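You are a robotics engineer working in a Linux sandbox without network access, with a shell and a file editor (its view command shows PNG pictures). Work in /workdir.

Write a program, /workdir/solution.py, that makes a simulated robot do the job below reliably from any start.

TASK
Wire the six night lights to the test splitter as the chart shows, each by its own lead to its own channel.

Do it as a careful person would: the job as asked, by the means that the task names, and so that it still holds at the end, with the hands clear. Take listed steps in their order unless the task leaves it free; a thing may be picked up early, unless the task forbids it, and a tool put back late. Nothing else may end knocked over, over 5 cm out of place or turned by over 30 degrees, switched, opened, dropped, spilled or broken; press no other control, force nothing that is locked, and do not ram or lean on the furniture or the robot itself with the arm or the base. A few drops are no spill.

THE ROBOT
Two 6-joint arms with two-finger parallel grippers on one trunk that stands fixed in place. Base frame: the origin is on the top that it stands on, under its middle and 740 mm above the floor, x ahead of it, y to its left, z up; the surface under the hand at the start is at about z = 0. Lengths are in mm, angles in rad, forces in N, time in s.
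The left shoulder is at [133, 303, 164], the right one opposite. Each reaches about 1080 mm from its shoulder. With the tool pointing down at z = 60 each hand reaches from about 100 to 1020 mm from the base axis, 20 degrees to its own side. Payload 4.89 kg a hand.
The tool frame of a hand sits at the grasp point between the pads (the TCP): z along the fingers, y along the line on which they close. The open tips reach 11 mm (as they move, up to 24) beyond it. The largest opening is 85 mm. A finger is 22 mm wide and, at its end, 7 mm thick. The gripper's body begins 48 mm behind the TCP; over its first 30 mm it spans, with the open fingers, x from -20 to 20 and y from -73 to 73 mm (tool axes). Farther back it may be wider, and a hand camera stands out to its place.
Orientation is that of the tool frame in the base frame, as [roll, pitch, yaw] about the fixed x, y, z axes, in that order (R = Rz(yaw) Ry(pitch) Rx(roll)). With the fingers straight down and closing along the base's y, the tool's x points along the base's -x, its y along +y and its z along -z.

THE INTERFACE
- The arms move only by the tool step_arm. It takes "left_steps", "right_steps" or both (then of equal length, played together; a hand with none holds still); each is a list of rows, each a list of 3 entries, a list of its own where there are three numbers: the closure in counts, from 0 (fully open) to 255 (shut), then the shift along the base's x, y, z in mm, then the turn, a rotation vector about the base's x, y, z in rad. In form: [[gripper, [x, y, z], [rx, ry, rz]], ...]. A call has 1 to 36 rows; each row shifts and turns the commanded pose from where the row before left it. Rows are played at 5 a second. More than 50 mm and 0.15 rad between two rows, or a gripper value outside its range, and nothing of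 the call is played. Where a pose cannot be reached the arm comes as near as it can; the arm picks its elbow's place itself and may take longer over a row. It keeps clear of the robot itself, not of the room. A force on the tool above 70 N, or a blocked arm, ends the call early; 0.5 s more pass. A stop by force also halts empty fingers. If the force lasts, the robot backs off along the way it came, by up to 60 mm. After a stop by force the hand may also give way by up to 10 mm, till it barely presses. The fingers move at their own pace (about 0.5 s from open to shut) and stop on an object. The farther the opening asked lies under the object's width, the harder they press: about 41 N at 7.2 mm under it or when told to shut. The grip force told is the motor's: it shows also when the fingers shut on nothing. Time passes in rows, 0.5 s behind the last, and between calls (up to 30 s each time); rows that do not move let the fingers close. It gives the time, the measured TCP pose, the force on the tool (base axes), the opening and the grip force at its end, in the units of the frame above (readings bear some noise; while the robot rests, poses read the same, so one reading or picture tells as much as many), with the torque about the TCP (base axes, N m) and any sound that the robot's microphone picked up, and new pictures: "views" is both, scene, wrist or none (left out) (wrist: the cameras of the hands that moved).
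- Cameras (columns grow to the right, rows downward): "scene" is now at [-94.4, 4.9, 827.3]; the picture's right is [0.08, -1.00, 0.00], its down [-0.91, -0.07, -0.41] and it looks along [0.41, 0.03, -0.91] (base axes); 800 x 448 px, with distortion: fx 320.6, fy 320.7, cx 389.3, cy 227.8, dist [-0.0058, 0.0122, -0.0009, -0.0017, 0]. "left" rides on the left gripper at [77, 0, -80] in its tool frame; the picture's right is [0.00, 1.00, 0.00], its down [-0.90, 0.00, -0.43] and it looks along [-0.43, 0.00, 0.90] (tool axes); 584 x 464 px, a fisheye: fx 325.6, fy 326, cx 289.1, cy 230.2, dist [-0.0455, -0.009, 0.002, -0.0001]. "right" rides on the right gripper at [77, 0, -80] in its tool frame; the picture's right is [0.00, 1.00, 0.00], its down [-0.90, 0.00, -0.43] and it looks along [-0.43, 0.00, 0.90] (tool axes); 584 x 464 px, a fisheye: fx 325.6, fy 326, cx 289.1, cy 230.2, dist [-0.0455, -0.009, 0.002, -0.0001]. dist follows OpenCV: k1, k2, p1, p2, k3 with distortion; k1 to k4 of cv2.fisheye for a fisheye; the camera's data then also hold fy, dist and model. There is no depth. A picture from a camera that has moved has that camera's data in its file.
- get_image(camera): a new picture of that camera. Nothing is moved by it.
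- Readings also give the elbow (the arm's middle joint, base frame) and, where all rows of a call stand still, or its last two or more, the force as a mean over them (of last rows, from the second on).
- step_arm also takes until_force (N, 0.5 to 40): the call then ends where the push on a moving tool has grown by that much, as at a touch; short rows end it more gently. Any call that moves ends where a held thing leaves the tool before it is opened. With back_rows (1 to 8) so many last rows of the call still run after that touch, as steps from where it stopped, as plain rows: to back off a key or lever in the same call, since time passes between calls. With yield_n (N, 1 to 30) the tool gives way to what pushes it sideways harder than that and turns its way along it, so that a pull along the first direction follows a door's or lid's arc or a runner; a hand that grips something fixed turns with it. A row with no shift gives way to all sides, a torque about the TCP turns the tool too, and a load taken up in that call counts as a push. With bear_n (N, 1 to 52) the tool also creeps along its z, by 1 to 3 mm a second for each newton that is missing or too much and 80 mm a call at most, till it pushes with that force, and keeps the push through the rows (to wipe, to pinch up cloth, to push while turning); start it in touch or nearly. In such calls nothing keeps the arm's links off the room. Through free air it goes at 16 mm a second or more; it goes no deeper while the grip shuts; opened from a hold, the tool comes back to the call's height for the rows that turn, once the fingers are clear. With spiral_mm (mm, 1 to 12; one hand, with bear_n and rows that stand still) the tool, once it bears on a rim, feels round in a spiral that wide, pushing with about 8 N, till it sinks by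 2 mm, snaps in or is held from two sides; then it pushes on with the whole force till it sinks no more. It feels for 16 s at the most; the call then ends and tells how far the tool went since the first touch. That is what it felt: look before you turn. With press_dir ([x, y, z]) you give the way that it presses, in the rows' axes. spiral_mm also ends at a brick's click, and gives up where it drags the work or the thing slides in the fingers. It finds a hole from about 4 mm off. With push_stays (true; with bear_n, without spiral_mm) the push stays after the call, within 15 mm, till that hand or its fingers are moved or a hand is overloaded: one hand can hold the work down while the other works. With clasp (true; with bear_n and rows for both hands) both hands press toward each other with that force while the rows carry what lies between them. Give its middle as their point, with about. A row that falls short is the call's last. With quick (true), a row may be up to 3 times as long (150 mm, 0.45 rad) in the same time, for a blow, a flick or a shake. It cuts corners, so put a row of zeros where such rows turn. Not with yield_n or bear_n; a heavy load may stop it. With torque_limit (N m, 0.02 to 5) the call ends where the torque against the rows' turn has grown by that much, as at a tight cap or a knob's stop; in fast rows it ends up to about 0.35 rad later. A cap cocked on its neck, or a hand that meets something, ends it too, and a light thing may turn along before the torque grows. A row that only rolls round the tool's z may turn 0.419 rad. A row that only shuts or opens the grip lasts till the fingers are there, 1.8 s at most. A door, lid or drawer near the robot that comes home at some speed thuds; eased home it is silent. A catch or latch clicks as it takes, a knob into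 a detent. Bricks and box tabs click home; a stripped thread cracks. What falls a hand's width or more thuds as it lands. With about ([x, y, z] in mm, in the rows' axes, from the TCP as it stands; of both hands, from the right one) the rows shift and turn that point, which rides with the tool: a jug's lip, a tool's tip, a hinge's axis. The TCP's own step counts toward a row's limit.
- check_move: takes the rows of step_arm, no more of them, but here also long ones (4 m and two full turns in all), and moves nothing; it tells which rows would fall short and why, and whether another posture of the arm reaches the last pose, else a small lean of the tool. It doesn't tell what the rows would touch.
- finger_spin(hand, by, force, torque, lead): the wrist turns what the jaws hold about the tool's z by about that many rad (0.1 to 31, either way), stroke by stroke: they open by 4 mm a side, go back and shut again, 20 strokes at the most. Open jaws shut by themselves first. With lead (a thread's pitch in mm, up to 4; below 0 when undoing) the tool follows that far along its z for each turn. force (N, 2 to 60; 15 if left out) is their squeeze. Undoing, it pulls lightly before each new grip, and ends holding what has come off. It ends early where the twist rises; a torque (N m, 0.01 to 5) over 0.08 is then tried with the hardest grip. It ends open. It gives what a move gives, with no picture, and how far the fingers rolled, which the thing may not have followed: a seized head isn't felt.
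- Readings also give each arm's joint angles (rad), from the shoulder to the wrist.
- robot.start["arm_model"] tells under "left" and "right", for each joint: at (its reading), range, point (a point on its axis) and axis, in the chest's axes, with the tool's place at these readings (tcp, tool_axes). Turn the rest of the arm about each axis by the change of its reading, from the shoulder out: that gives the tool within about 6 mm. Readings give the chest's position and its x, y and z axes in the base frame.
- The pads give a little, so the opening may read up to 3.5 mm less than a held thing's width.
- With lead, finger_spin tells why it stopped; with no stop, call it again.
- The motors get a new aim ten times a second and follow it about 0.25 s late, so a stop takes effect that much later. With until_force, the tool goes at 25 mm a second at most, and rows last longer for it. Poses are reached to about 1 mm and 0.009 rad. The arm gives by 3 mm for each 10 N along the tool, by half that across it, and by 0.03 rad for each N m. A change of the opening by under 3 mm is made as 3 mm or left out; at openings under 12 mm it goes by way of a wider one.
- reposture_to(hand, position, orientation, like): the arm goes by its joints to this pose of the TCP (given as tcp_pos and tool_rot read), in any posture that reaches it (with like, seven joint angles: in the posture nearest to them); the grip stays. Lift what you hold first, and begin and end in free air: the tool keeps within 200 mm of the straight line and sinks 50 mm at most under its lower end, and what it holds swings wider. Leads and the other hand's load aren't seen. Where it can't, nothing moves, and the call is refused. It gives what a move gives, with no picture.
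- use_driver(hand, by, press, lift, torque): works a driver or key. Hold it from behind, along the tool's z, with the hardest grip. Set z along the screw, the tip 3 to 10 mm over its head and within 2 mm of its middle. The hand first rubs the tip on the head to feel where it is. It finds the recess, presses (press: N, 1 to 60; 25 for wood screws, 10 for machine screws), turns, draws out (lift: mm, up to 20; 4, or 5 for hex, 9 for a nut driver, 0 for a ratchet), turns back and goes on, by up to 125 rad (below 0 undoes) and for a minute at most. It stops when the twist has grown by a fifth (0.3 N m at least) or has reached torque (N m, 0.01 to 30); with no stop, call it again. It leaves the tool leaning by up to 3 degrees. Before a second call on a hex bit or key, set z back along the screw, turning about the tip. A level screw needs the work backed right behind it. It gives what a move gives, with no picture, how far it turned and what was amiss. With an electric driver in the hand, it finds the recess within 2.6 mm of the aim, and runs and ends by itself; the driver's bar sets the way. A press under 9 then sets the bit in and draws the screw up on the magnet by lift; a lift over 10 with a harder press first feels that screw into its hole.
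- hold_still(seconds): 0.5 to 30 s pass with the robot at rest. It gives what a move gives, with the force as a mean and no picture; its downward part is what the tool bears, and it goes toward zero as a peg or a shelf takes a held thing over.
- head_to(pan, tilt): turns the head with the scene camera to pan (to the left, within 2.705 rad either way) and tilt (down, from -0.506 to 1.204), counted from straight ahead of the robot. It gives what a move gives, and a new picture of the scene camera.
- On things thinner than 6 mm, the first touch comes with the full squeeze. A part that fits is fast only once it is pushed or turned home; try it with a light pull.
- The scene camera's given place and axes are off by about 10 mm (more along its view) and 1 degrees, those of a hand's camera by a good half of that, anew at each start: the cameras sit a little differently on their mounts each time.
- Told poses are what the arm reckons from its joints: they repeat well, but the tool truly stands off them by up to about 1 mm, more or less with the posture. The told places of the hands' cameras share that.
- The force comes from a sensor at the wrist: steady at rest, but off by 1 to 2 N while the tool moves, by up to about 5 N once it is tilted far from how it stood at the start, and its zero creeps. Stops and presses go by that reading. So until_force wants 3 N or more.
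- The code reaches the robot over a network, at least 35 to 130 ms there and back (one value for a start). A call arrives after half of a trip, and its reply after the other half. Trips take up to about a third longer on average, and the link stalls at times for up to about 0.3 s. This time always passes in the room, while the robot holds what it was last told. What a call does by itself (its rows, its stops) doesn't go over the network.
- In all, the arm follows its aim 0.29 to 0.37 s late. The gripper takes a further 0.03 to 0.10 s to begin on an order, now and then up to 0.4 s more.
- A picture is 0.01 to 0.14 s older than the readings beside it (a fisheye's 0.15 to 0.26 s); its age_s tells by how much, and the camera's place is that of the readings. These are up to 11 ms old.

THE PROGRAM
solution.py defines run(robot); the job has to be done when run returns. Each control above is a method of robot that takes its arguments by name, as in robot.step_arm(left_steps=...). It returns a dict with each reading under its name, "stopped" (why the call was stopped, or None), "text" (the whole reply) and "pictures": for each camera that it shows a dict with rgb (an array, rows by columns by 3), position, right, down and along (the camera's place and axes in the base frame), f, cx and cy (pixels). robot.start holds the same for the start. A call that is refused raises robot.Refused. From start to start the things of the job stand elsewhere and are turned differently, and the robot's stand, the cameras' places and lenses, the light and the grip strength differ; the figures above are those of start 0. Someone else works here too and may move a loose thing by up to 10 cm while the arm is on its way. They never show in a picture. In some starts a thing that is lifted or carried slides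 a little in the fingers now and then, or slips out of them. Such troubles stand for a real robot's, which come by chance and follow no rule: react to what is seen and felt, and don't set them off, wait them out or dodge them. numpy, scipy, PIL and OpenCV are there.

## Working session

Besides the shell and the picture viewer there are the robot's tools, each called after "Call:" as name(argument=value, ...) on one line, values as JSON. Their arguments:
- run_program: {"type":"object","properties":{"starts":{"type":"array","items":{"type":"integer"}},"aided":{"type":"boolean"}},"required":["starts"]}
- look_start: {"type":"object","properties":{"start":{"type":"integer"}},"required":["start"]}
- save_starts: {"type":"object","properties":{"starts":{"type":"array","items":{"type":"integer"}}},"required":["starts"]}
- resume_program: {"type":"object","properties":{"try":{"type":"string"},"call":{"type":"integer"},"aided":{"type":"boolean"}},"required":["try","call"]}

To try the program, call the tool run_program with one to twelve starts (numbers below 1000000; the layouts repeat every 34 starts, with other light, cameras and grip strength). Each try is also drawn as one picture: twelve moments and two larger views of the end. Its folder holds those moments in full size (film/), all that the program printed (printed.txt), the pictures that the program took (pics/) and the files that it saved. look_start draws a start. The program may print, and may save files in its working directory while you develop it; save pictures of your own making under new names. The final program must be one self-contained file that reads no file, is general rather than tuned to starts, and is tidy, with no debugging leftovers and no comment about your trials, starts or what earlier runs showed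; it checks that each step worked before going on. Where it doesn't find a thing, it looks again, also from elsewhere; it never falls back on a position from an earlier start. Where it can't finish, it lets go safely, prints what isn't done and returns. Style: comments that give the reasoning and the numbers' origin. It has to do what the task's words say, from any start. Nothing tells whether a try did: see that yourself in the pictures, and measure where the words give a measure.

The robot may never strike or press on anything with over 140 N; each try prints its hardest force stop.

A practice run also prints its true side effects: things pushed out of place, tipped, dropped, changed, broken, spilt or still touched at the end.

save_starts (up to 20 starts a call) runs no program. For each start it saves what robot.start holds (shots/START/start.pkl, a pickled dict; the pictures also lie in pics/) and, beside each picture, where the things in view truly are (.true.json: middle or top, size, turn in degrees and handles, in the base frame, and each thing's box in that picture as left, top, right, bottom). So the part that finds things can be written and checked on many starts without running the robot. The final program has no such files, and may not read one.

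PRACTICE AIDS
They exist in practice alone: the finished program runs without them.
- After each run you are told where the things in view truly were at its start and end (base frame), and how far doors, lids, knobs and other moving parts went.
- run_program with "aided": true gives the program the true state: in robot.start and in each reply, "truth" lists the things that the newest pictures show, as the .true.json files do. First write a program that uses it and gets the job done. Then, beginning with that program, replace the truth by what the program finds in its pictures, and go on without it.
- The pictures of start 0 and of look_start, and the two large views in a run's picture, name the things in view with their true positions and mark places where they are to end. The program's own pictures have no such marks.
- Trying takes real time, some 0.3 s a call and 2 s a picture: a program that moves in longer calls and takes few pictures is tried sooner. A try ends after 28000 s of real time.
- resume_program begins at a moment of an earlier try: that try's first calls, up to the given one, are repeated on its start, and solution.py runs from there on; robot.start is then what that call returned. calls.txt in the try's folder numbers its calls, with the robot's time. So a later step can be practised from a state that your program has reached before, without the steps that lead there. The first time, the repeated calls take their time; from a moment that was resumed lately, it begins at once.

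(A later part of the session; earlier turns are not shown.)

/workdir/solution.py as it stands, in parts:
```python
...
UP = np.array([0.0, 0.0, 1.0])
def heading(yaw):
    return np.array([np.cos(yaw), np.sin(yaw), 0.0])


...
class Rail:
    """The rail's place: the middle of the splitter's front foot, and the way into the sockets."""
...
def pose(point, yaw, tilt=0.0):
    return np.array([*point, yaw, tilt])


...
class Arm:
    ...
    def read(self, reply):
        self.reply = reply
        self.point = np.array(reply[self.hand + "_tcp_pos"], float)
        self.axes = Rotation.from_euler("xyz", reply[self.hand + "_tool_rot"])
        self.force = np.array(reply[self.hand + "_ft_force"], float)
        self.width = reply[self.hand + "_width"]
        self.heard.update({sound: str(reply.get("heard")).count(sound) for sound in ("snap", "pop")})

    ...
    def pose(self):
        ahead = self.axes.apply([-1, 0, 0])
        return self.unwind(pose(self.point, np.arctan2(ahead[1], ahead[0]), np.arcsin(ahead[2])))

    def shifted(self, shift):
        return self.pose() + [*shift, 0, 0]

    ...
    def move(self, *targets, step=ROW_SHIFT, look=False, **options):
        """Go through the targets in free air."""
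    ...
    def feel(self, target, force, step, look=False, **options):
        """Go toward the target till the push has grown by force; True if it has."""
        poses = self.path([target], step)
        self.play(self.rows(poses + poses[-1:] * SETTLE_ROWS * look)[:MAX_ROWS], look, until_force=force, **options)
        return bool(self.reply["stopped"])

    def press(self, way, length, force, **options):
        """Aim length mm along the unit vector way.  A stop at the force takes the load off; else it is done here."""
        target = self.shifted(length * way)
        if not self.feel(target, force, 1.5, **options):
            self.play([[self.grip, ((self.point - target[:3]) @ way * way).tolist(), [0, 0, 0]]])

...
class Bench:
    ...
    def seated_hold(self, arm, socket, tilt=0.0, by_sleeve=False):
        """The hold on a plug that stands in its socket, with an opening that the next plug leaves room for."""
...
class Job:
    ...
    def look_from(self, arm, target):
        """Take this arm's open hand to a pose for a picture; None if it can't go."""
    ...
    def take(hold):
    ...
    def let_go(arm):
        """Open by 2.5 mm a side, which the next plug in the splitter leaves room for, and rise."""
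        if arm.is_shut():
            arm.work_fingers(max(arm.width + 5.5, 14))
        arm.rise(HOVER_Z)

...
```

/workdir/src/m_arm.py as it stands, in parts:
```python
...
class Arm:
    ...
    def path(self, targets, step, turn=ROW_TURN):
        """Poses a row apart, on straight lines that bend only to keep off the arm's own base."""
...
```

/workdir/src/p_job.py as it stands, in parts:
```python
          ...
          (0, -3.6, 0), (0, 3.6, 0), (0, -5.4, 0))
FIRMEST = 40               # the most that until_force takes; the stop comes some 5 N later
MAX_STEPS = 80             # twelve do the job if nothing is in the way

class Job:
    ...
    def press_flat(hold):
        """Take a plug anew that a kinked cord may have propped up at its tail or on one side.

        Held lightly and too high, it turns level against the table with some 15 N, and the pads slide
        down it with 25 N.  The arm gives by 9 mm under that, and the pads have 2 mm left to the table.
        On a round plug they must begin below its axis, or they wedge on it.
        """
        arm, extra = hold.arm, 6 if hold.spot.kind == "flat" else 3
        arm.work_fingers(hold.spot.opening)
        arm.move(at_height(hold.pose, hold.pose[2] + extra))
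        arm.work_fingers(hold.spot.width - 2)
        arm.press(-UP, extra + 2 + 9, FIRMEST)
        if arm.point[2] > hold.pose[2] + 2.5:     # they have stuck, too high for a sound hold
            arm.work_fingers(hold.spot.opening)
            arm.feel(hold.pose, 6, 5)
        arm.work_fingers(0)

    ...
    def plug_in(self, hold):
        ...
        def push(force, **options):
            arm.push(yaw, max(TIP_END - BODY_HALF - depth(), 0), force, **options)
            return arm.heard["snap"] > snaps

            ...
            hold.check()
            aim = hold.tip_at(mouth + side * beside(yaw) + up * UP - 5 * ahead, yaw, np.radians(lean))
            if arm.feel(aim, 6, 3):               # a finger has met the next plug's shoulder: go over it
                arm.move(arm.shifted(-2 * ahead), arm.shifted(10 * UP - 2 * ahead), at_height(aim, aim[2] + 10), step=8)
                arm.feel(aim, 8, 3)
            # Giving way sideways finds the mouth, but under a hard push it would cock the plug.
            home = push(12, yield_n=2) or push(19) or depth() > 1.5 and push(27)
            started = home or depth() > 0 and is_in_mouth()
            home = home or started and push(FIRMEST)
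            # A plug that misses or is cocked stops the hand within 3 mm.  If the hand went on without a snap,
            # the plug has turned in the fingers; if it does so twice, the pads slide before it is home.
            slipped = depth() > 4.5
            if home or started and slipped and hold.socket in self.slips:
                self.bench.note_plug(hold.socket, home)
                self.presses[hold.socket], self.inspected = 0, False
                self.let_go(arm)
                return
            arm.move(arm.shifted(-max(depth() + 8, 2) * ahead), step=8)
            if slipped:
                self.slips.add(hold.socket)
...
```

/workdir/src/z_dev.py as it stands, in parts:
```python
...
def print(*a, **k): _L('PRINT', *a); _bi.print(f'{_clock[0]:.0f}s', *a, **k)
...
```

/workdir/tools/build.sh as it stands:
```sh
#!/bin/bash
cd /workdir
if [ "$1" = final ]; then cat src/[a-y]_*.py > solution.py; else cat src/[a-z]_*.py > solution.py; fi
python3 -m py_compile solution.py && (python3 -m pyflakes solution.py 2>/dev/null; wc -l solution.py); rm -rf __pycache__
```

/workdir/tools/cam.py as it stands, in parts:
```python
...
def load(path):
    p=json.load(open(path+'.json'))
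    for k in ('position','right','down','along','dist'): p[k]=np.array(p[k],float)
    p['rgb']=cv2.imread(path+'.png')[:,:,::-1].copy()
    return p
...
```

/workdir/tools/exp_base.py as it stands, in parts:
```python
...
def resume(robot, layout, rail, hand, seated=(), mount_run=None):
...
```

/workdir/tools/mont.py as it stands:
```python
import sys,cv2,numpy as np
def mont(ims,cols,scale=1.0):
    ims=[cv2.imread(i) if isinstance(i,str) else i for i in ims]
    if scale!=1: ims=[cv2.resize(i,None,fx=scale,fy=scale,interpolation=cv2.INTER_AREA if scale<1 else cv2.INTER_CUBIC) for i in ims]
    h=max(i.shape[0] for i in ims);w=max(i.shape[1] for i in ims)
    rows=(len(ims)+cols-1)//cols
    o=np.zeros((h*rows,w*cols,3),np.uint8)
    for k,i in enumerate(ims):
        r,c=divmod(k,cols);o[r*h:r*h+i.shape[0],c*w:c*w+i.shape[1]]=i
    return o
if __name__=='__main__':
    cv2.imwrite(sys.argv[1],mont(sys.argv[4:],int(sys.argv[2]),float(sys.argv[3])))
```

```bash
cd /workdir && cat tools/exp_base.py; sed -n 1,30p tools/exp_level2.py; tail -3 runs/032_start347/calls.txt; ls runs/032_start347/pics | tail -4; head -c 600 shots/102/pics/*scene.true.json
```

```text
CHART = {'blue':(0,8),'black':(1,6),'red':(2,7),'green':(3,11),'yellow':(4,9),'white':(5,10)}
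def resume(robot, layout, rail, hand, seated=(), mount_run=None):
    import pickle
    st = pickle.load(open(f'/workdir/shots/{layout}/start.pkl', 'rb'))
    robot.start['arm_model'] = st['arm_model']
    robot.start['pictures'] = {**st['pictures'], **robot.start.get('pictures', {})}
    for t in robot.start.get('truth') or []: _T[t['name']] = t
    job = Job(_Spy(robot)); job.rail = rail; job.bench = Bench(job.arms, rail, CHART)
    for s in seated: job.bench.note_plug(s, True)
    for a in job.arms:
        a.parked = a.hand != hand
        if a.hand == hand: a.finger_pictures = []; arm = a
    return job, arm

def level_take(hold, H=6.0):
    arm = hold.arm
    if not hold.spot.plug or hold.pose[2] > 40: return _take(hold)
    arm.set_opening(hold.spot.opening)
    arm.move(at_height(hold.pose, CARRY_Z), at_height(hold.pose, hold.pose[2] + 26), step=20)
    arm.feel(at_height(hold.pose, hold.pose[2] + H), 6, 5)
    arm.work_fingers(hold.spot.width - 2); print('light', arm.width, arm.reply[arm.hand + '_grasp_force'], arm.point, arm.force)
    arm.play([[arm.grip, [0, 0, 0], [0, 0, 0]]], look=True)
    aim = hold.pose[2] - 8
    arm.play(arm.rows(arm.path([at_height(hold.pose, aim)], 2)), look=True)
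    print('pressed dz', round(arm.point[2] - hold.pose[2], 1), arm.width, arm.reply[arm.hand + '_grasp_force'], arm.force)
    arm.play([[arm.grip, [0, 0, arm.point[2] - aim], [0, 0, 0]]], look=True)
    print('eased dz', round(arm.point[2] - hold.pose[2], 1), arm.width, arm.reply[arm.hand + '_grasp_force'], arm.force)
    arm.work_fingers(0); print('shut', arm.width, arm.point[2] - hold.pose[2], arm.force)
_take = Job.take
def run(robot):
    global _CAP
    _CAP = 1500
    job, arm = resume(robot, 4, Rail(394.56,480.67,-0.00165), 'right', (0,1,2,3,4,6,7,8,9,11))
    Job.take = staticmethod(level_take)
    job.scan(arm, arm.pose())
    job.bench.plugs['white'] = job.bench.find_plugs('white')
    try:
      for i in range(8):
        try:
            if not job.step(): break
        except Setback as s: print(s); job.free_hands()
    except _Cap: print('CAP')
    job.report()
284 746.5 s step_arm
285 747.2 s check_move
286 749.4 s step_arm
319_left.json
319_left.png
321_left.json
321_left.pnghead: cannot open 'shots/102/pics/*scene.true.json' for reading: No such file or directory
```

```bash
cd /workdir && ls shots | head -50 | tr '\n' ' '; cat src/[a-z]_*.py tools/exp_base.py > solution.py && cat >> solution.py <<'EOF'

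def run(robot):
    job, arm = resume(robot, 7, Rail(444.0, 330.0, 0.0), 'left', range(12))
    ahead = heading(0.0)
    def where(tag):
        r = arm.reply
        print(tag, arm.point, arm.force, arm.width, r.get('heard'), {k.split()[0]: list(v['centre']) for k, v in _T.items() if 'flat' in k})
    where('end')
    for socket in (2, 0):
        hold = job.bench.seated_hold(arm, socket)
        job.look_from(arm, hold.hover); where('hover')
        job.take(hold); where('taken')
        start = arm.pose()
        arm.feel(arm.shifted(-2.0 * ahead), 4, 0.5, look=True); where('pulled')
        arm.move(start, look=True); where('back')
        arm.feel(arm.shifted(14 * ahead), 30, 1.5, look=True); where('pushed')
        job.let_go(arm); job.look_from(arm, hold.hover); where('let go')
EOF
python -m py_compile solution.py
```

```text
0 1 10 11 12 13 14 15 16 17 18 19 2 20 200 201 202 203 204 205 206 207 208 209 21 210 211 212 213 214 215 216 217 218 219 22 220 221 222 223 224 225 226 227 228 229 23 230 231 232 
```

Call:
resume_program(try="032_start347", call=286, aided=true)

```text
start 347: the program ran to its end; ended at 785 s after 24 calls; force stops 0; side effects: none; picture: runs/036_start347/film.png
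truly, at the start (base frame, mm): black lead middle [406.0, 330.0, 2.0]; black flat plug middle [347.0, 423.0, 6.0], turned -144.0 degrees; black round plug middle [379.0, 446.0, 6.0], turned -144.0 degrees; red lead middle [254.0, 536.0, 2.0]; red flat plug middle [235.0, 652.0, 6.0], turned 179.0 degrees; red round plug middle [275.0, 652.0, 6.0], turned 179.0 degrees; blue lead middle [366.0, 72.0, 2.0]; blue flat plug middle [329.0, 183.0, 6.0], turned -171.0 degrees; blue round plug middle [368.0, 189.0, 6.0], turned -171.0 degrees; yellow lead middle [214.0, 68.0, 2.0]; yellow flat plug middle [187.0, 182.0, 6.0], turned -177.0 degrees; yellow round plug middle [227.0, 185.0, 6.0], turned -177.0 degrees; white lead middle [227.0, 270.0, 2.0]; white flat plug middle [189.0, 383.0, 6.0], turned 172.0 degrees; white round plug middle [229.0, 378.0, 6.0], turned 172.0 degrees; green lead middle [320.0, 516.0, 4.0]
truly, at the end (base frame, mm): black lead middle [371.0, 524.0, 11.0]; black flat plug middle [431.0, 376.0, 32.0], turned 91.0 degrees; black round plug middle [431.0, 668.0, 33.0], turned 90.0 degrees; red lead middle [336.0, 463.0, 16.0]; red flat plug middle [431.0, 345.0, 33.0], turned 90.0 degrees; red round plug middle [431.0, 575.0, 33.0], turned -90.0 degrees; blue lead middle [328.0, 431.0, 12.0]; blue flat plug middle [431.0, 407.0, 33.0], turned 90.0 degrees; blue round plug middle [431.0, 482.0, 33.0], turned 90.0 degrees; yellow lead middle [320.0, 227.0, 14.0]; yellow flat plug middle [431.0, 284.0, 33.0], turned 89.0 degrees; yellow round plug middle [431.0, 178.0, 33.0], turned 90.0 degrees; white lead middle [327.0, 155.0, 15.0]; white flat plug middle [431.0, 253.0, 33.0], turned 90.0 degrees; white round plug middle [431.0, 85.0,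 33.0], turned 90.0 degrees; green lead middle [382.0, 157.0, 17.0]
.6 0.  0.4] 84.8 None {'black': [431.0, 377.0, 32.0], 'red': [429.0, 346.0, 33.0], 'blue': [431.0, 408.0, 33.0], 'yellow': [431.0, 284.0, 33.0], 'white': [431.0, 253.0, 33.0]}
758s taken [428.2 345.7  55.5] [-0.4 -1.6  0.3] 17.2 None {'black': [431.0, 377.0, 32.0], 'red': [429.0, 346.0, 33.0], 'blue': [431.0, 408.0, 33.0], 'yellow': [431.0, 284.0, 33.0], 'white': [431.0, 253.0, 33.0]}
759s pulled [428.1 345.6  55.5] [-0.1 -0.5  0.7] 17.2 None {'black': [431.0, 377.0, 32.0], 'red': [429.0, 345.0, 33.0], 'blue': [431.0, 408.0, 33.0], 'yellow': [431.0, 284.0, 33.0], 'white': [431.0, 253.0, 33.0]}
760s back [428.2 345.8  55.5] [-0.2  1.4  0.3] 17.2 None {'black': [431.0, 377.0, 32.0], 'red': [429.0, 345.0, 33.0], 'blue': [431.0, 408.0, 33.0], 'yellow': [431.0, 284.0, 33.0], 'white': [431.0, 253.0, 33.0]}
763s pushed [430.  345.4  55.4] [-1.7  0.9  0.6] 16.9 None {'black': [431.0, 377.0, 32.0], 'red': [431.0, 345.0, 33.0], 'blue': [431.0, 408.0, 33.0], 'yellow': [431.0, 284.0, 33.0], 'white': [431.0, 253.0, 33.0]}
767s let go [428.  345.7 110.1] [0.6 0.6 0.1] 84.8 None {'black': [431.0, 377.0, 32.0], 'red': [431.0, 345.0, 33.0], 'blue': [431.0, 408.0, 33.0], 'yellow': [431.0, 284.0, 33.0], 'white': [431.0, 253.0, 33.0]}
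769s hover [427.9 407.6 110.5] [ 0.2 -0.2  0.3] 84.8 None {'black': [431.0, 377.0, 32.0], 'red': [431.0, 345.0, 33.0], 'blue': [431.0, 408.0, 33.0], 'yellow': [431.0, 284.0, 33.0], 'white': [431.0, 253.0, 33.0]}
776s taken [428.  407.5  54. ] [-1.6 -1.   5.3] 17.2 None {'black': [431.0, 377.0, 32.0], 'red': [431.0, 345.0, 33.0], 'blue': [431.0, 407.0, 33.0], 'yellow': [431.0, 284.0, 33.0], 'white': [431.0, 253.0, 33.0]}
778s pulled [428.  407.4  54. ] [0.6 0.1 0.6] 17.2 None {'black': [431.0, 377.0, 32.0], 'red': [431.0, 345.0, 33.0], 'blue': [431.0, 407.0, 33.0], 'yellow': [431.0, 284.0, 33.0], 'white': [431.0, 253.0, 33.0]}
779s back [428.  407.5  54. ] [0.1 0.3 0.2] 17.2 None {'black': [431.0, 377.0, 32.0], 'red': [431.0, 345.0, 33.0], 'blue': [431.0, 407.0, 33.0], 'yellow': [431.0, 284.0, 33.0], 'white': [431.0, 253.0, 33.0]}
781s pushed [428.4 407.5  54.1] [-1.4  0.4  0.2] 16.9 None {'black': [431.0, 377.0, 32.0], 'red': [431.0, 345.0, 33.0], 'blue': [431.0, 407.0, 33.0], 'yellow': [431.0, 284.0, 33.0], 'white': [431.0, 253.0, 33.0]}
785s let go [428.8 407.8 109.9] [0.2 0.3 0.3] 85.3 None {'black': [431.0, 376.0, 32.0], 'red': [431.0, 345.0, 33.0], 'blue': [431.0, 407.0, 33.0], 'yellow': [431.0, 284.0, 33.0], 'white': [431.0, 253.0, 33.0]}
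```

```bash
cd /workdir && cp old/final_032.py solution.py && cat runs/036_start347/log.txt | cut -c1-200 | sed -n 1,14p; python - <<'EOF'
import glob,re,collections
import numpy as np
rows=[]
for f in sorted(glob.glob('runs/0[23][0-9]_*/log.txt')):
    if not re.search('024|031',f): continue
    L=[l for l in open(f) if l.startswith('#') and 'check' not in l]
    for i,l in enumerate(L):
        if 'snap' in l and 'plug_in' in l:
            d=re.search(r'tip\[ *(\S+)',l);F=re.search(r'F\[ *(\S+)',l);uf=re.search(r'uf(\d+)',l)
            w=float(re.search(r' w([\d.]+)',l).group(1))
            rows.append((f.split('/')[1],l.split()[0],'flat' if w>14 else 'round',int(uf.group(1)) if uf else 0,'STOP' in l,float(d.group(1)),float(F.group(1))))
print(len(rows))
c=collections.defaultdict(list)
for r in rows:c[r[2:5]].append(r[5])
for k in sorted(c):print(k,len(c[k]),np.percentile(c[k],[0,10,50,90,100]).round(1))
for r in sorted(rows,key=lambda r:r[5])[:15]:print(r)
EOF
```

```text
PRINT end [453.5  83.7 199.9] [ 0.2  1.5 -0.5] 84.8 None {'black': [431.0, 377.0, 32.0], 'red': [429.0, 346.0, 33.0], 'blue': [431.0, 408.0, 33.0], 'yellow': [431.0, 284.0, 33.0], 'white': [431.0, 253
#2 751.8s move<look_from l [428.3 345.5 110.4] F[0.6 0.  0.4] w84.8 PIC
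   = find_mount  -> [[ 3.72  4.07 10.45  0.    0.01 -0.  ] 0.73]
PRINT hover [428.3 345.5 110.4] [0.6 0.  0.4] 84.8 None {'black': [431.0, 377.0, 32.0], 'red': [429.0, 346.0, 33.0], 'blue': [431.0, 408.0, 33.0], 'yellow': [431.0, 284.0, 33.0], 'white': [431.0, 253.
#3 754.5s move<take l [428.3 345.1  78.2] F[0.5 0.2 1. ] w21.6
#4 756.5s feel<take l [428.2 346.1  55.5] F[0.1 0.  1.1] w21.6 uf6 STOP
#5 757.8s work_fingers<take l [428.2 345.7  55.5] F[-0.4 -1.6  0.3] w17.2 PIC inhand[-0.8  0.2 22.5] tilt90
PRINT taken [428.2 345.7  55.5] [-0.4 -1.6  0.3] 17.2 None {'black': [431.0, 377.0, 32.0], 'red': [429.0, 346.0, 33.0], 'blue': [431.0, 408.0, 33.0], 'yellow': [431.0, 284.0, 33.0], 'white': [431.0, 2
#6 759.1s feel l [428.1 345.6  55.5] F[-0.1 -0.5  0.7] w17.2 uf4 STOP PIC inhand[-0.9 -0.7 22.5] tilt90
PRINT pulled [428.1 345.6  55.5] [-0.1 -0.5  0.7] 17.2 None {'black': [431.0, 377.0, 32.0], 'red': [429.0, 345.0, 33.0], 'blue': [431.0, 408.0, 33.0], 'yellow': [431.0, 284.0, 33.0], 'white': [431.0, 
#7 760.4s move l [428.2 345.8  55.5] F[-0.2  1.4  0.3] w17.2 PIC inhand[-0.9 -0.7 22.5] tilt90
PRINT back [428.2 345.8  55.5] [-0.2  1.4  0.3] 17.2 None {'black': [431.0, 377.0, 32.0], 'red': [429.0, 345.0, 33.0], 'blue': [431.0, 408.0, 33.0], 'yellow': [431.0, 284.0, 33.0], 'white': [431.0, 25
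#8 763.0s feel l [430.  345.4  55.4] F[-1.7  0.9  0.6] w16.9 uf30 STOP PIC inhand[-1.3 -0.4 22.4] tilt90
PRINT pushed [430.  345.4  55.4] [-1.7  0.9  0.6] 16.9 None {'black': [431.0, 377.0, 32.0], 'red': [431.0, 345.0, 33.0], 'blue': [431.0, 408.0, 33.0], 'yellow': [431.0, 284.0, 33.0], 'white': [431.0, 
340
('flat', 19, False) 2 [12.6 12.6 12.6 12.6 12.6]
('flat', 19, True) 106 [ 5.3  7.7  8.8 10.2 12.5]
('flat', 27, True) 88 [ 6.5  7.9  8.7 10.6 13.7]
('flat', 40, True) 3 [ 9.2  9.4 10.4 11.1 11.2]
('round', 12, False) 1 [12.2 12.2 12.2 12.2 12.2]
('round', 12, True) 15 [ 8.5  9.2 10.4 11.  11.8]
('round', 19, False) 1 [12.8 12.8 12.8 12.8 12.8]
('round', 19, True) 65 [ 7.2  8.4  9.7 10.9 13.4]
('round', 27, True) 57 [ 7.4  9.  10.2 11.3 12.8]
('round', 40, False) 1 [13.2 13.2 13.2 13.2 13.2]
('round', 40, True) 1 [13.3 13.3 13.3 13.3 13.3]
('024_start107', '#397', 'flat', 19, True, 5.27, 0.4)
('024_start107', '#97', 'flat', 27, True, 6.47, 7.2)
('024_start105', '#106', 'flat', 19, True, 6.63, -1.4)
('031_start134', '#305', 'flat', 19, True, 6.7, -0.9)
('024_start108', '#85', 'flat', 19, True, 6.78, -1.2)
('024_start110', '#124', 'flat', 27, True, 6.81, -2.1)
('024_start107', '#183', 'flat', 27, True, 6.98, -1.2)
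('024_start120', '#296', 'round', 19, True, 7.17, -1.4)
('024_start112', '#25', 'flat', 19, True, 7.38, -2.4)
('024_start108', '#244', 'round', 27, True, 7.45, -1.9)
('024_start134', '#24', 'flat', 19, True, 7.53, -0.8)
('031_start126', '#299', 'flat', 19, True, 7.54, 6.7)
('024_start105', '#45', 'flat', 19, True, 7.55, -1.5)
('031_start129', '#172', 'flat', 19, True, 7.61, 6.6)
('031_start124', '#45', 'flat', 19, True, 7.63, 6.7)
```

```bash
cd /workdir && python - <<'EOF'
import glob,sys,cv2
sys.path.insert(0,'tools')
from mont import mont
fs=sorted([f for f in glob.glob('runs/032_start349/pics/*.png') if 'scene' not in f],key=lambda f:int(f.split('/')[-1].split('_')[0]))
import json
hi=[]
for f in fs:
    j=json.load(open(f[:-4]+'.json'))
    if j['position'][2]>330: hi.append(f)
print(len(fs),len(hi))
ims=[]
for f in hi[2::max(1,len(hi)//20)][:20]:
    i=cv2.imread(f)[0:340,40:544].copy(); cv2.putText(i,f.split('/')[-1],(5,22),0,0.8,(0,255,255),2); ims.append(i)
cv2.imwrite('v/m.png',mont(ims,4,0.75))
EOF
```

```text
112 40
```

View /workdir/v/m.png

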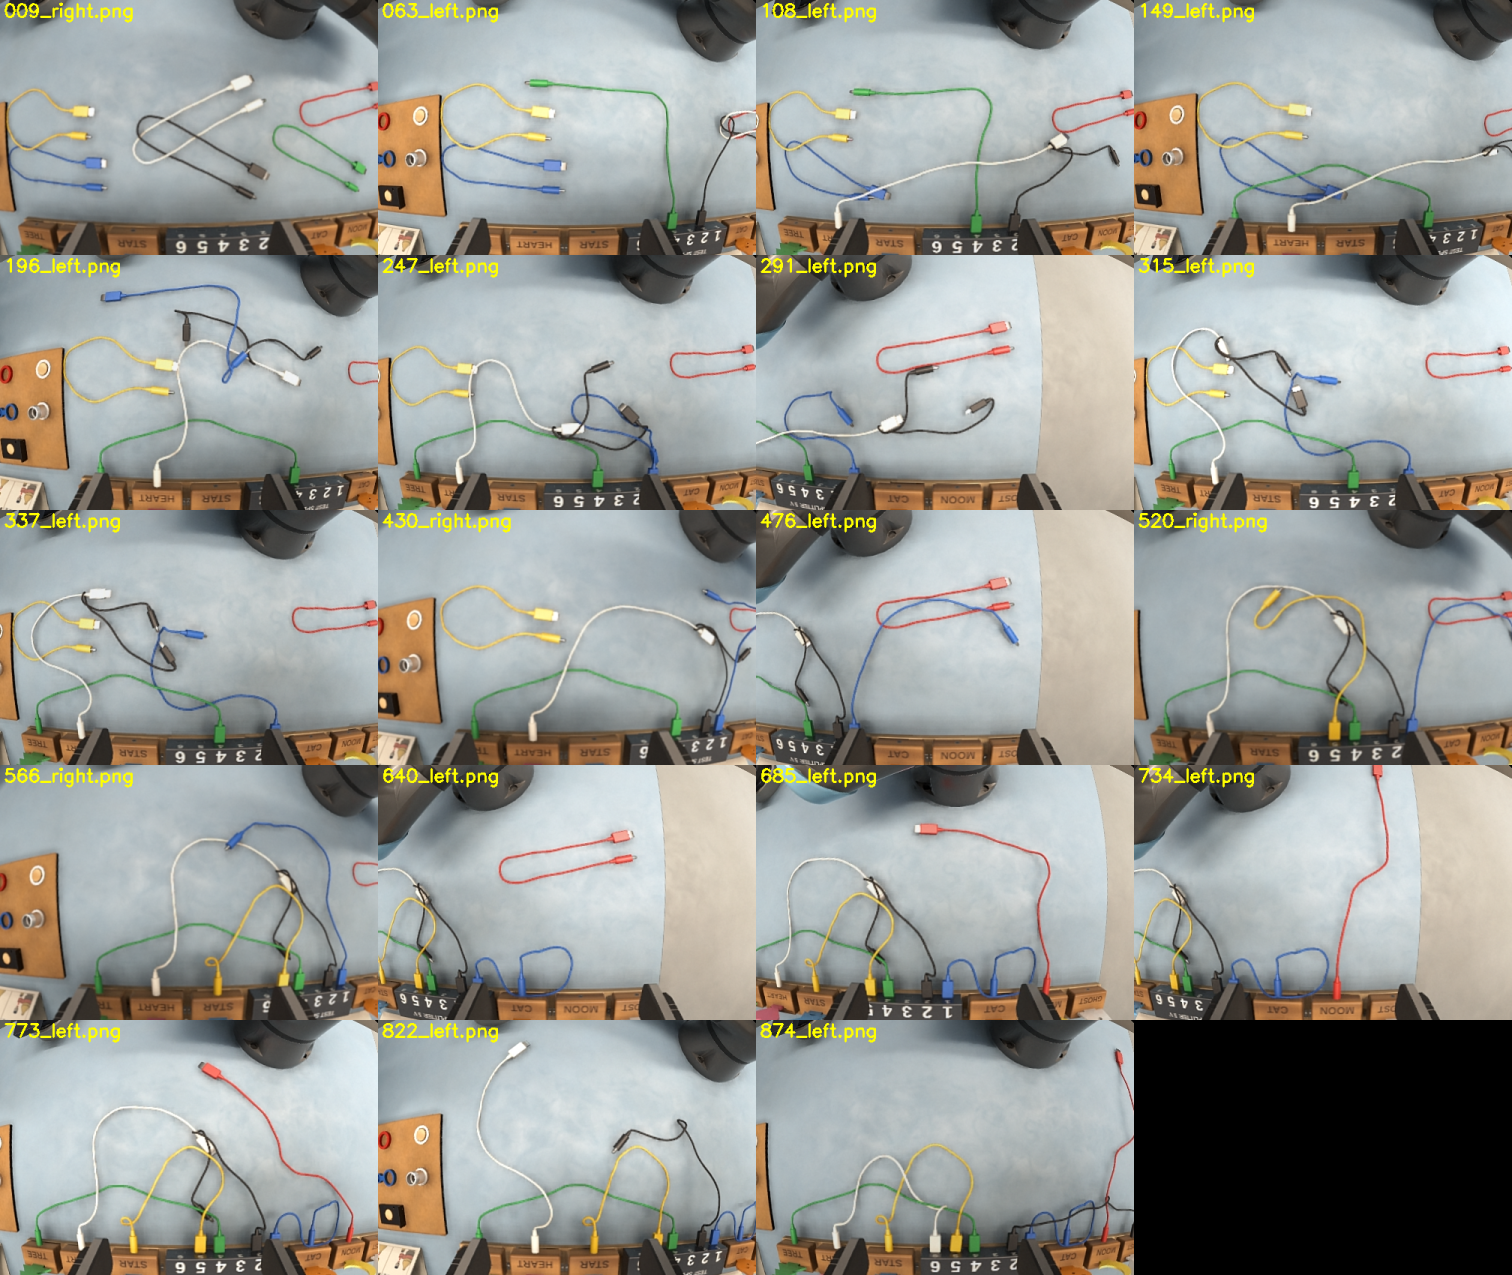

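```bash
cd /workdir && cat tools/t_under.py; cat tools/lib.py; cat tools/mock.py | head -20; ls -la tools/t_under.py old/v1*/o_bench.py; grep -l -i "under" old/v*/*.py | head -20
```

```text
import sys
exec(open('/workdir/tools/lib.py').read())
from show import picmap
from ov import railof,unroll
ims=[]
for run in sys.argv[1:]:
    L=open(f'/workdir/runs/{run}/log.txt').read().split('\n');m=picmap(run);rail=railof(run)
    n=next(int(l.split()[0][1:]) for l in L if 'survey' in l and ' PIC' in l);f=m[n];h=f.split('_')[-1]
    M=matof(load(f),mount(run,h),rail)
    k=cv2.getStructuringElement(cv2.MORPH_ELLIPSE,(15,15))
    S={c:(np.minimum(s,M.clutter)>0.5).astype(np.uint8) for c,s in M.shares.items()}
    S={c:s*(np.abs(MAT_U)<390)*(MAT_D[:,None]>15) for c,s in S.items()}
    for c in S:
        p,_=ndimage.label(S[c]);S[c]=((np.bincount(p.ravel())[p]>70)&(p>0)).astype(np.uint8)
    out=[]
    for a in S:
        cl=cv2.morphologyEx(S[a],cv2.MORPH_CLOSE,k)&(1-S[a])
        for b in S:
            v=(cl&S[b]).sum()
            if a!=b and v>2: out.append(f'{a}<{b}:{v}')
    print(run,out)
    i=unroll(f,rail,-420,420,360);cv2.putText(i,run[4:],(5,350),0,1.0,(255,0,255),2);ims.append(i)
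cv2.imwrite('/workdir/v/m.png',mont(ims,3,0.7))
import glob,sys
sys.path.insert(0,'/workdir/tools')
exec(''.join(open(f).read() for f in sorted(glob.glob('/workdir/src/[a-y]_*.py'))))
from cam import load
from mont import mont
import pickle,json,time,re
np.set_printoptions(precision=2,suppress=True,linewidth=160)
def bgr(a): return np.clip(a,0,255).astype(np.uint8)[:,:,::-1].copy()
def truth(path):
    return {t['name']:t for t in json.load(open(path+'.true.json'))['things']}
def toolpose(p):
    """tool pose from a hand picture's told camera pose"""
    Rc=np.column_stack([p['right'],p['down'],p['along']]);a=np.arctan2(.4306,.9026)
    C=np.array([[0,1,0],[-np.cos(a),0,-np.sin(a)],[-np.sin(a),0,np.cos(a)]]).T
    R=Rotation.from_matrix(Rc@C.T);return p['position']-R.apply([77,0,-80]),R
def pics(run,h): return [f[:-4] for f in sorted(glob.glob(f'/workdir/runs/{run}/pics/*_{h}.png'))]
_M={}
def mount(run,h):
    if (run,h) not in _M:
        P=[load(f) for f in pics(run,h)[:2]];_M[run,h]=find_mount(P,*toolpose(P[-1]))
    return _M[run,h][0]
COL=dict(red=(255,0,0),green=(0,200,0),blue=(0,80,255),yellow=(255,230,0),white=(255,255,255),black=(170,0,200))
def matof(p,m,rail):
    pt,ax=toolpose(p);return Mat(View(p,m),rail,pt+ax.apply([[11,43,11],[11,-43,11]]))
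def showmat(M,plugs=()):
    a=M.view.colours(M.rail.point(MAT_U[None],MAT_D[:,None],6))*(0.35+0.65*M.seen[...,None])
    b=np.zeros_like(a)+50*M.seen[...,None]
    for c,s in M.shares.items(): b+=s[...,None]*np.array(COL[c])
    a,b=bgr(a),bgr(b)
    for p in plugs:
        for part in plug_parts(p.kind,p.centre,p.yaw)[:2]:
            cv2.polylines(a,[cv2.convexHull(np.round(M.outline(part)*16).astype(np.int32))],True,(255,0,255),1,cv2.LINE_AA,4)
    r,c=np.nonzero(M.seen);sl=np.s_[:r.max()+1,c.min():c.max()+1]
    return a[sl][:,::-1].copy(),b[sl][:,::-1].copy()
"""kinematic mock to exercise the code paths offline"""
exec(open('/workdir/tools/lib.py').read())
from show import picmap
from ov import railof
import random,sys
run_='014_start30';m=picmap(run_);t=open(f'/workdir/runs/{run_}/log.txt').read()
n=[int(l.split()[0][1:]) for l in t.splitlines() if ' PIC' in l and 'survey' in l][0]
pic=load(m[n]);h=m[n].split('_')[-1];mt=mount(run_,h);rail=railof(run_)
st=pickle.load(open('/workdir/shots/30/start.pkl','rb'))
random.seed(int(sys.argv[1]))
class R:
    start=st
    class Refused(Exception): pass
    s=dict(st);want=12
    def check_move(self,**k): return {'text':''}
    def step_arm(self,views=None,until_force=None,yield_n=None,**k):
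        (hand,rows),=k.items();hand=hand[:-6];assert 0<len(rows)<=36
        p=np.array(self.s[hand+'_tcp_pos'],float);a=Rotation.from_euler('xyz',self.s[hand+'_tool_rot'])
        for g,d,r in rows:
            assert norm(np.array(d))<=50 and norm(np.array(r))<=0.15,(d,r)
-rw-r--r-- 1 agent agent  9637 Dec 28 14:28 old/v13/o_bench.py
-rw-r--r-- 1 agent agent 11231 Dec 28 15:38 old/v14/o_bench.py
-rw-r--r-- 1 agent agent 13214 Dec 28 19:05 old/v16/o_bench.py
-rw-r--r-- 1 agent agent 14818 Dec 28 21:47 old/v17/o_bench.py
-rw-r--r-- 1 agent agent 14818 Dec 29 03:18 old/v18/o_bench.py
-rw-r--r-- 1 agent agent 15205 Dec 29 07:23 old/v19/o_bench.py
-rw-r--r-- 1 agent agent  1060 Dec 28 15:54 tools/t_under.py
old/v13/a_head.py
old/v13/d_sockets.py
old/v13/f_mat.py
old/v13/m_arm.py
old/v13/n_holds.py
old/v13/p_job.py
old/v14/a_head.py
old/v14/d_sockets.py
old/v14/f_mat.py
old/v14/m_arm.py
old/v14/n_holds.py
old/v14/p_job.py
old/v16/a_head.py
old/v16/d_sockets.py
old/v16/f_mat.py
old/v16/m_arm.py
old/v16/n_holds.py
old/v16/o_bench.py
old/v16/p_job.py
old/v17/a_head.py
```

```bash
cd /workdir && python - <<'EOF'
import glob,sys,cv2,json
sys.path.insert(0,'tools')
from mont import mont
ims=[]
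for s in range(340,352):
    fs=sorted([f for f in glob.glob(f'runs/032_start{s}/pics/*.png') if 'scene' not in f],key=lambda f:int(f.split('/')[-1].split('_')[0]))
    hi=[f for f in fs if json.load(open(f[:-4]+'.json'))['position'][2]>330 and int(f.split('/')[-1].split('_')[0])>2]
    f=hi[0]
    i=cv2.imread(f)[30:320,40:544].copy(); cv2.putText(i,f'{s} '+f.split('/')[-1],(5,22),0,0.7,(0,255,255),2); ims.append(i)
cv2.imwrite('v/m.png',mont(ims,3,1))
EOF
```

```text
(no output)
```

View /workdir/v/m.png

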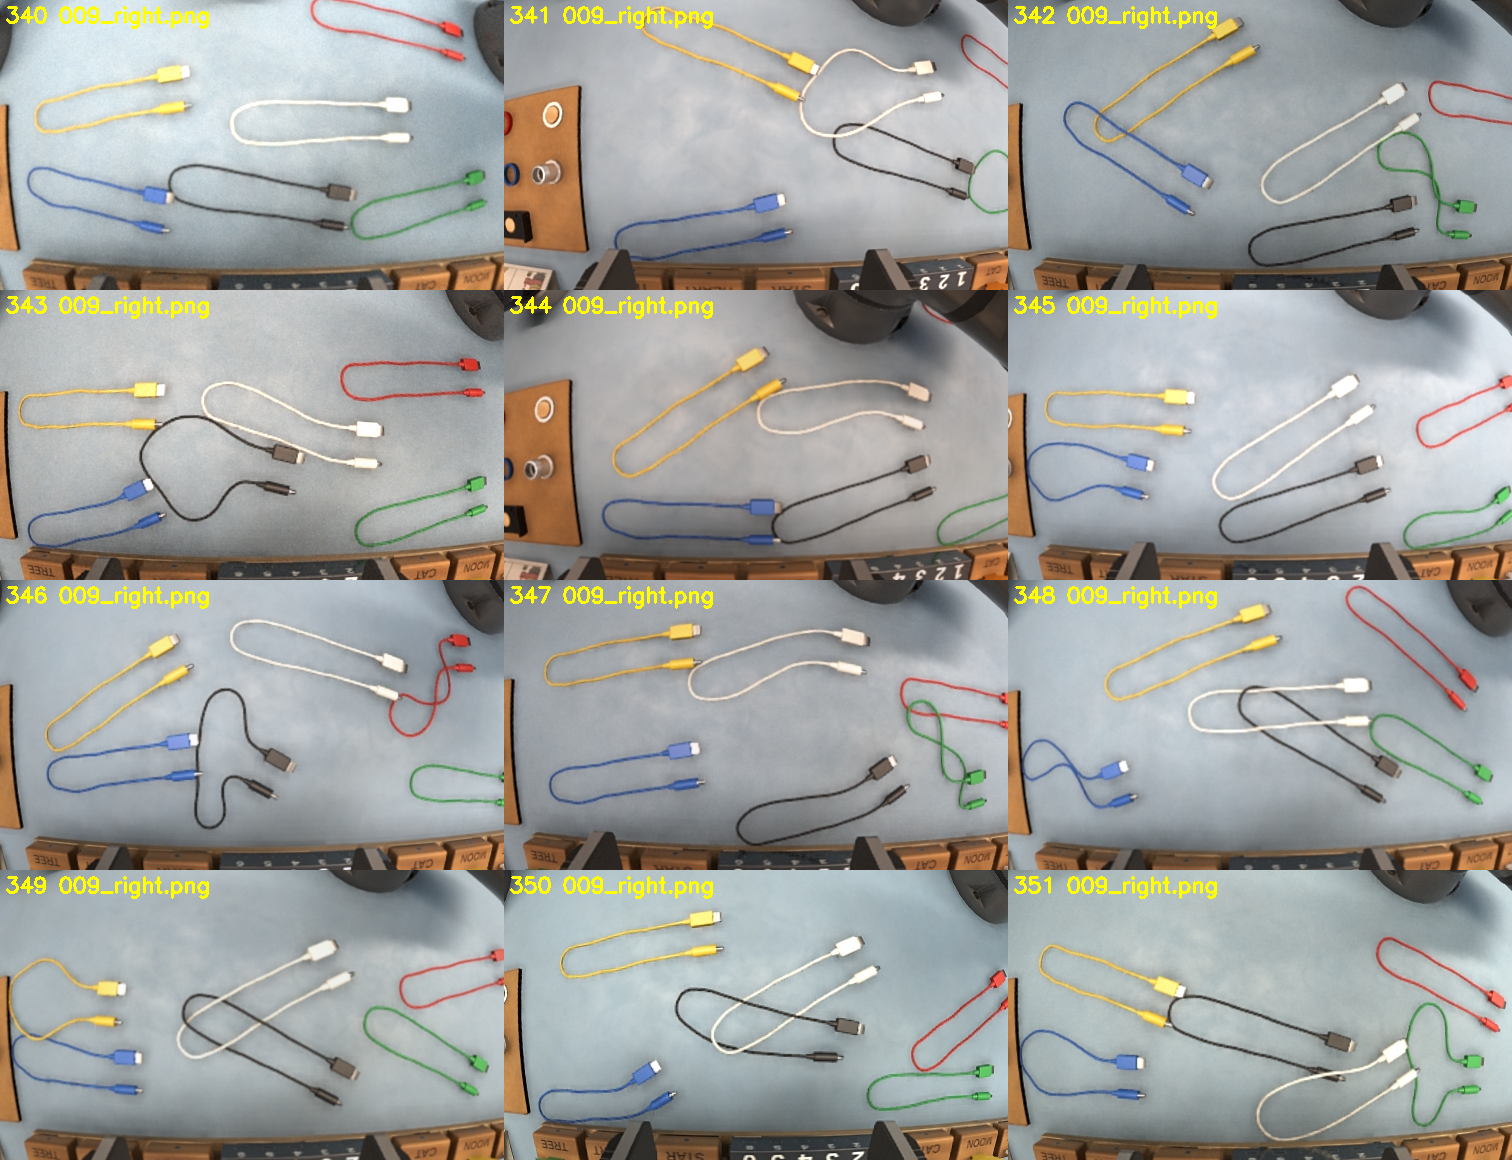

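```bash
cd /workdir && python - <<'EOF'
p='src/p_job.py'
s=open(p).read()
def rep(a,b):
    global s
    assert s.count(a)==1,a
    s=s.replace(a,b)
rep('''FIRMEST = 40               # the most that until_force takes; the stop comes some 5 N later
''','''FIRM = 32                  # most plugs go in with 17 to 32 N
FIRMEST = 40               # the most that until_force takes; the stop comes some 5 N later
''')
rep('''        On a round plug they must begin below its axis, or they wedge on it.
        """
        arm, extra = hold.arm, 6 if hold.spot.kind == "flat" else 3
''','''        On a round plug they must begin below its axis, or they wedge on it; the firmest push would then
        make them jump past it and strike the table.
        """
        arm = hold.arm
        extra, force = (6, FIRMEST) if hold.spot.kind == "flat" else (3, FIRM)
''')
rep("arm.press(-UP, extra + 2 + 9, FIRMEST)","arm.press(-UP, extra + 2 + 9, force)")
rep('''            home = home or started and push(FIRMEST)
''','''            home = home or started and push(FIRMEST)
            if home:                              # the snap comes up to 2 mm before the body meets the face
                push(FIRM)
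''')
open(p,'w').write(s)
EOF
mkdir -p old/v21 && cp src/*.py old/v21/ && tools/build.sh final && awk 'length>120' solution.py | wc -l && diff old/final_032.py solution.py
```

```text
1557 solution.py
0
1137a1138
> FIRM = 32                  # most plugs go in with 17 to 32 N
1340c1341,1342
<         On a round plug they must begin below its axis, or they wedge on it.
---
>         On a round plug they must begin below its axis, or they wedge on it; the firmest push would then
>         make them jump past it and strike the table.
1342c1344,1345
<         arm, extra = hold.arm, 6 if hold.spot.kind == "flat" else 3
---
>         arm = hold.arm
>         extra, force = (6, FIRMEST) if hold.spot.kind == "flat" else (3, FIRM)
1346c1349
<         arm.press(-UP, extra + 2 + 9, FIRMEST)
---
>         arm.press(-UP, extra + 2 + 9, force)
1442a1446,1447
>             if home:                              # the snap comes up to 2 mm before the body meets the face
>                 push(FIRM)
```

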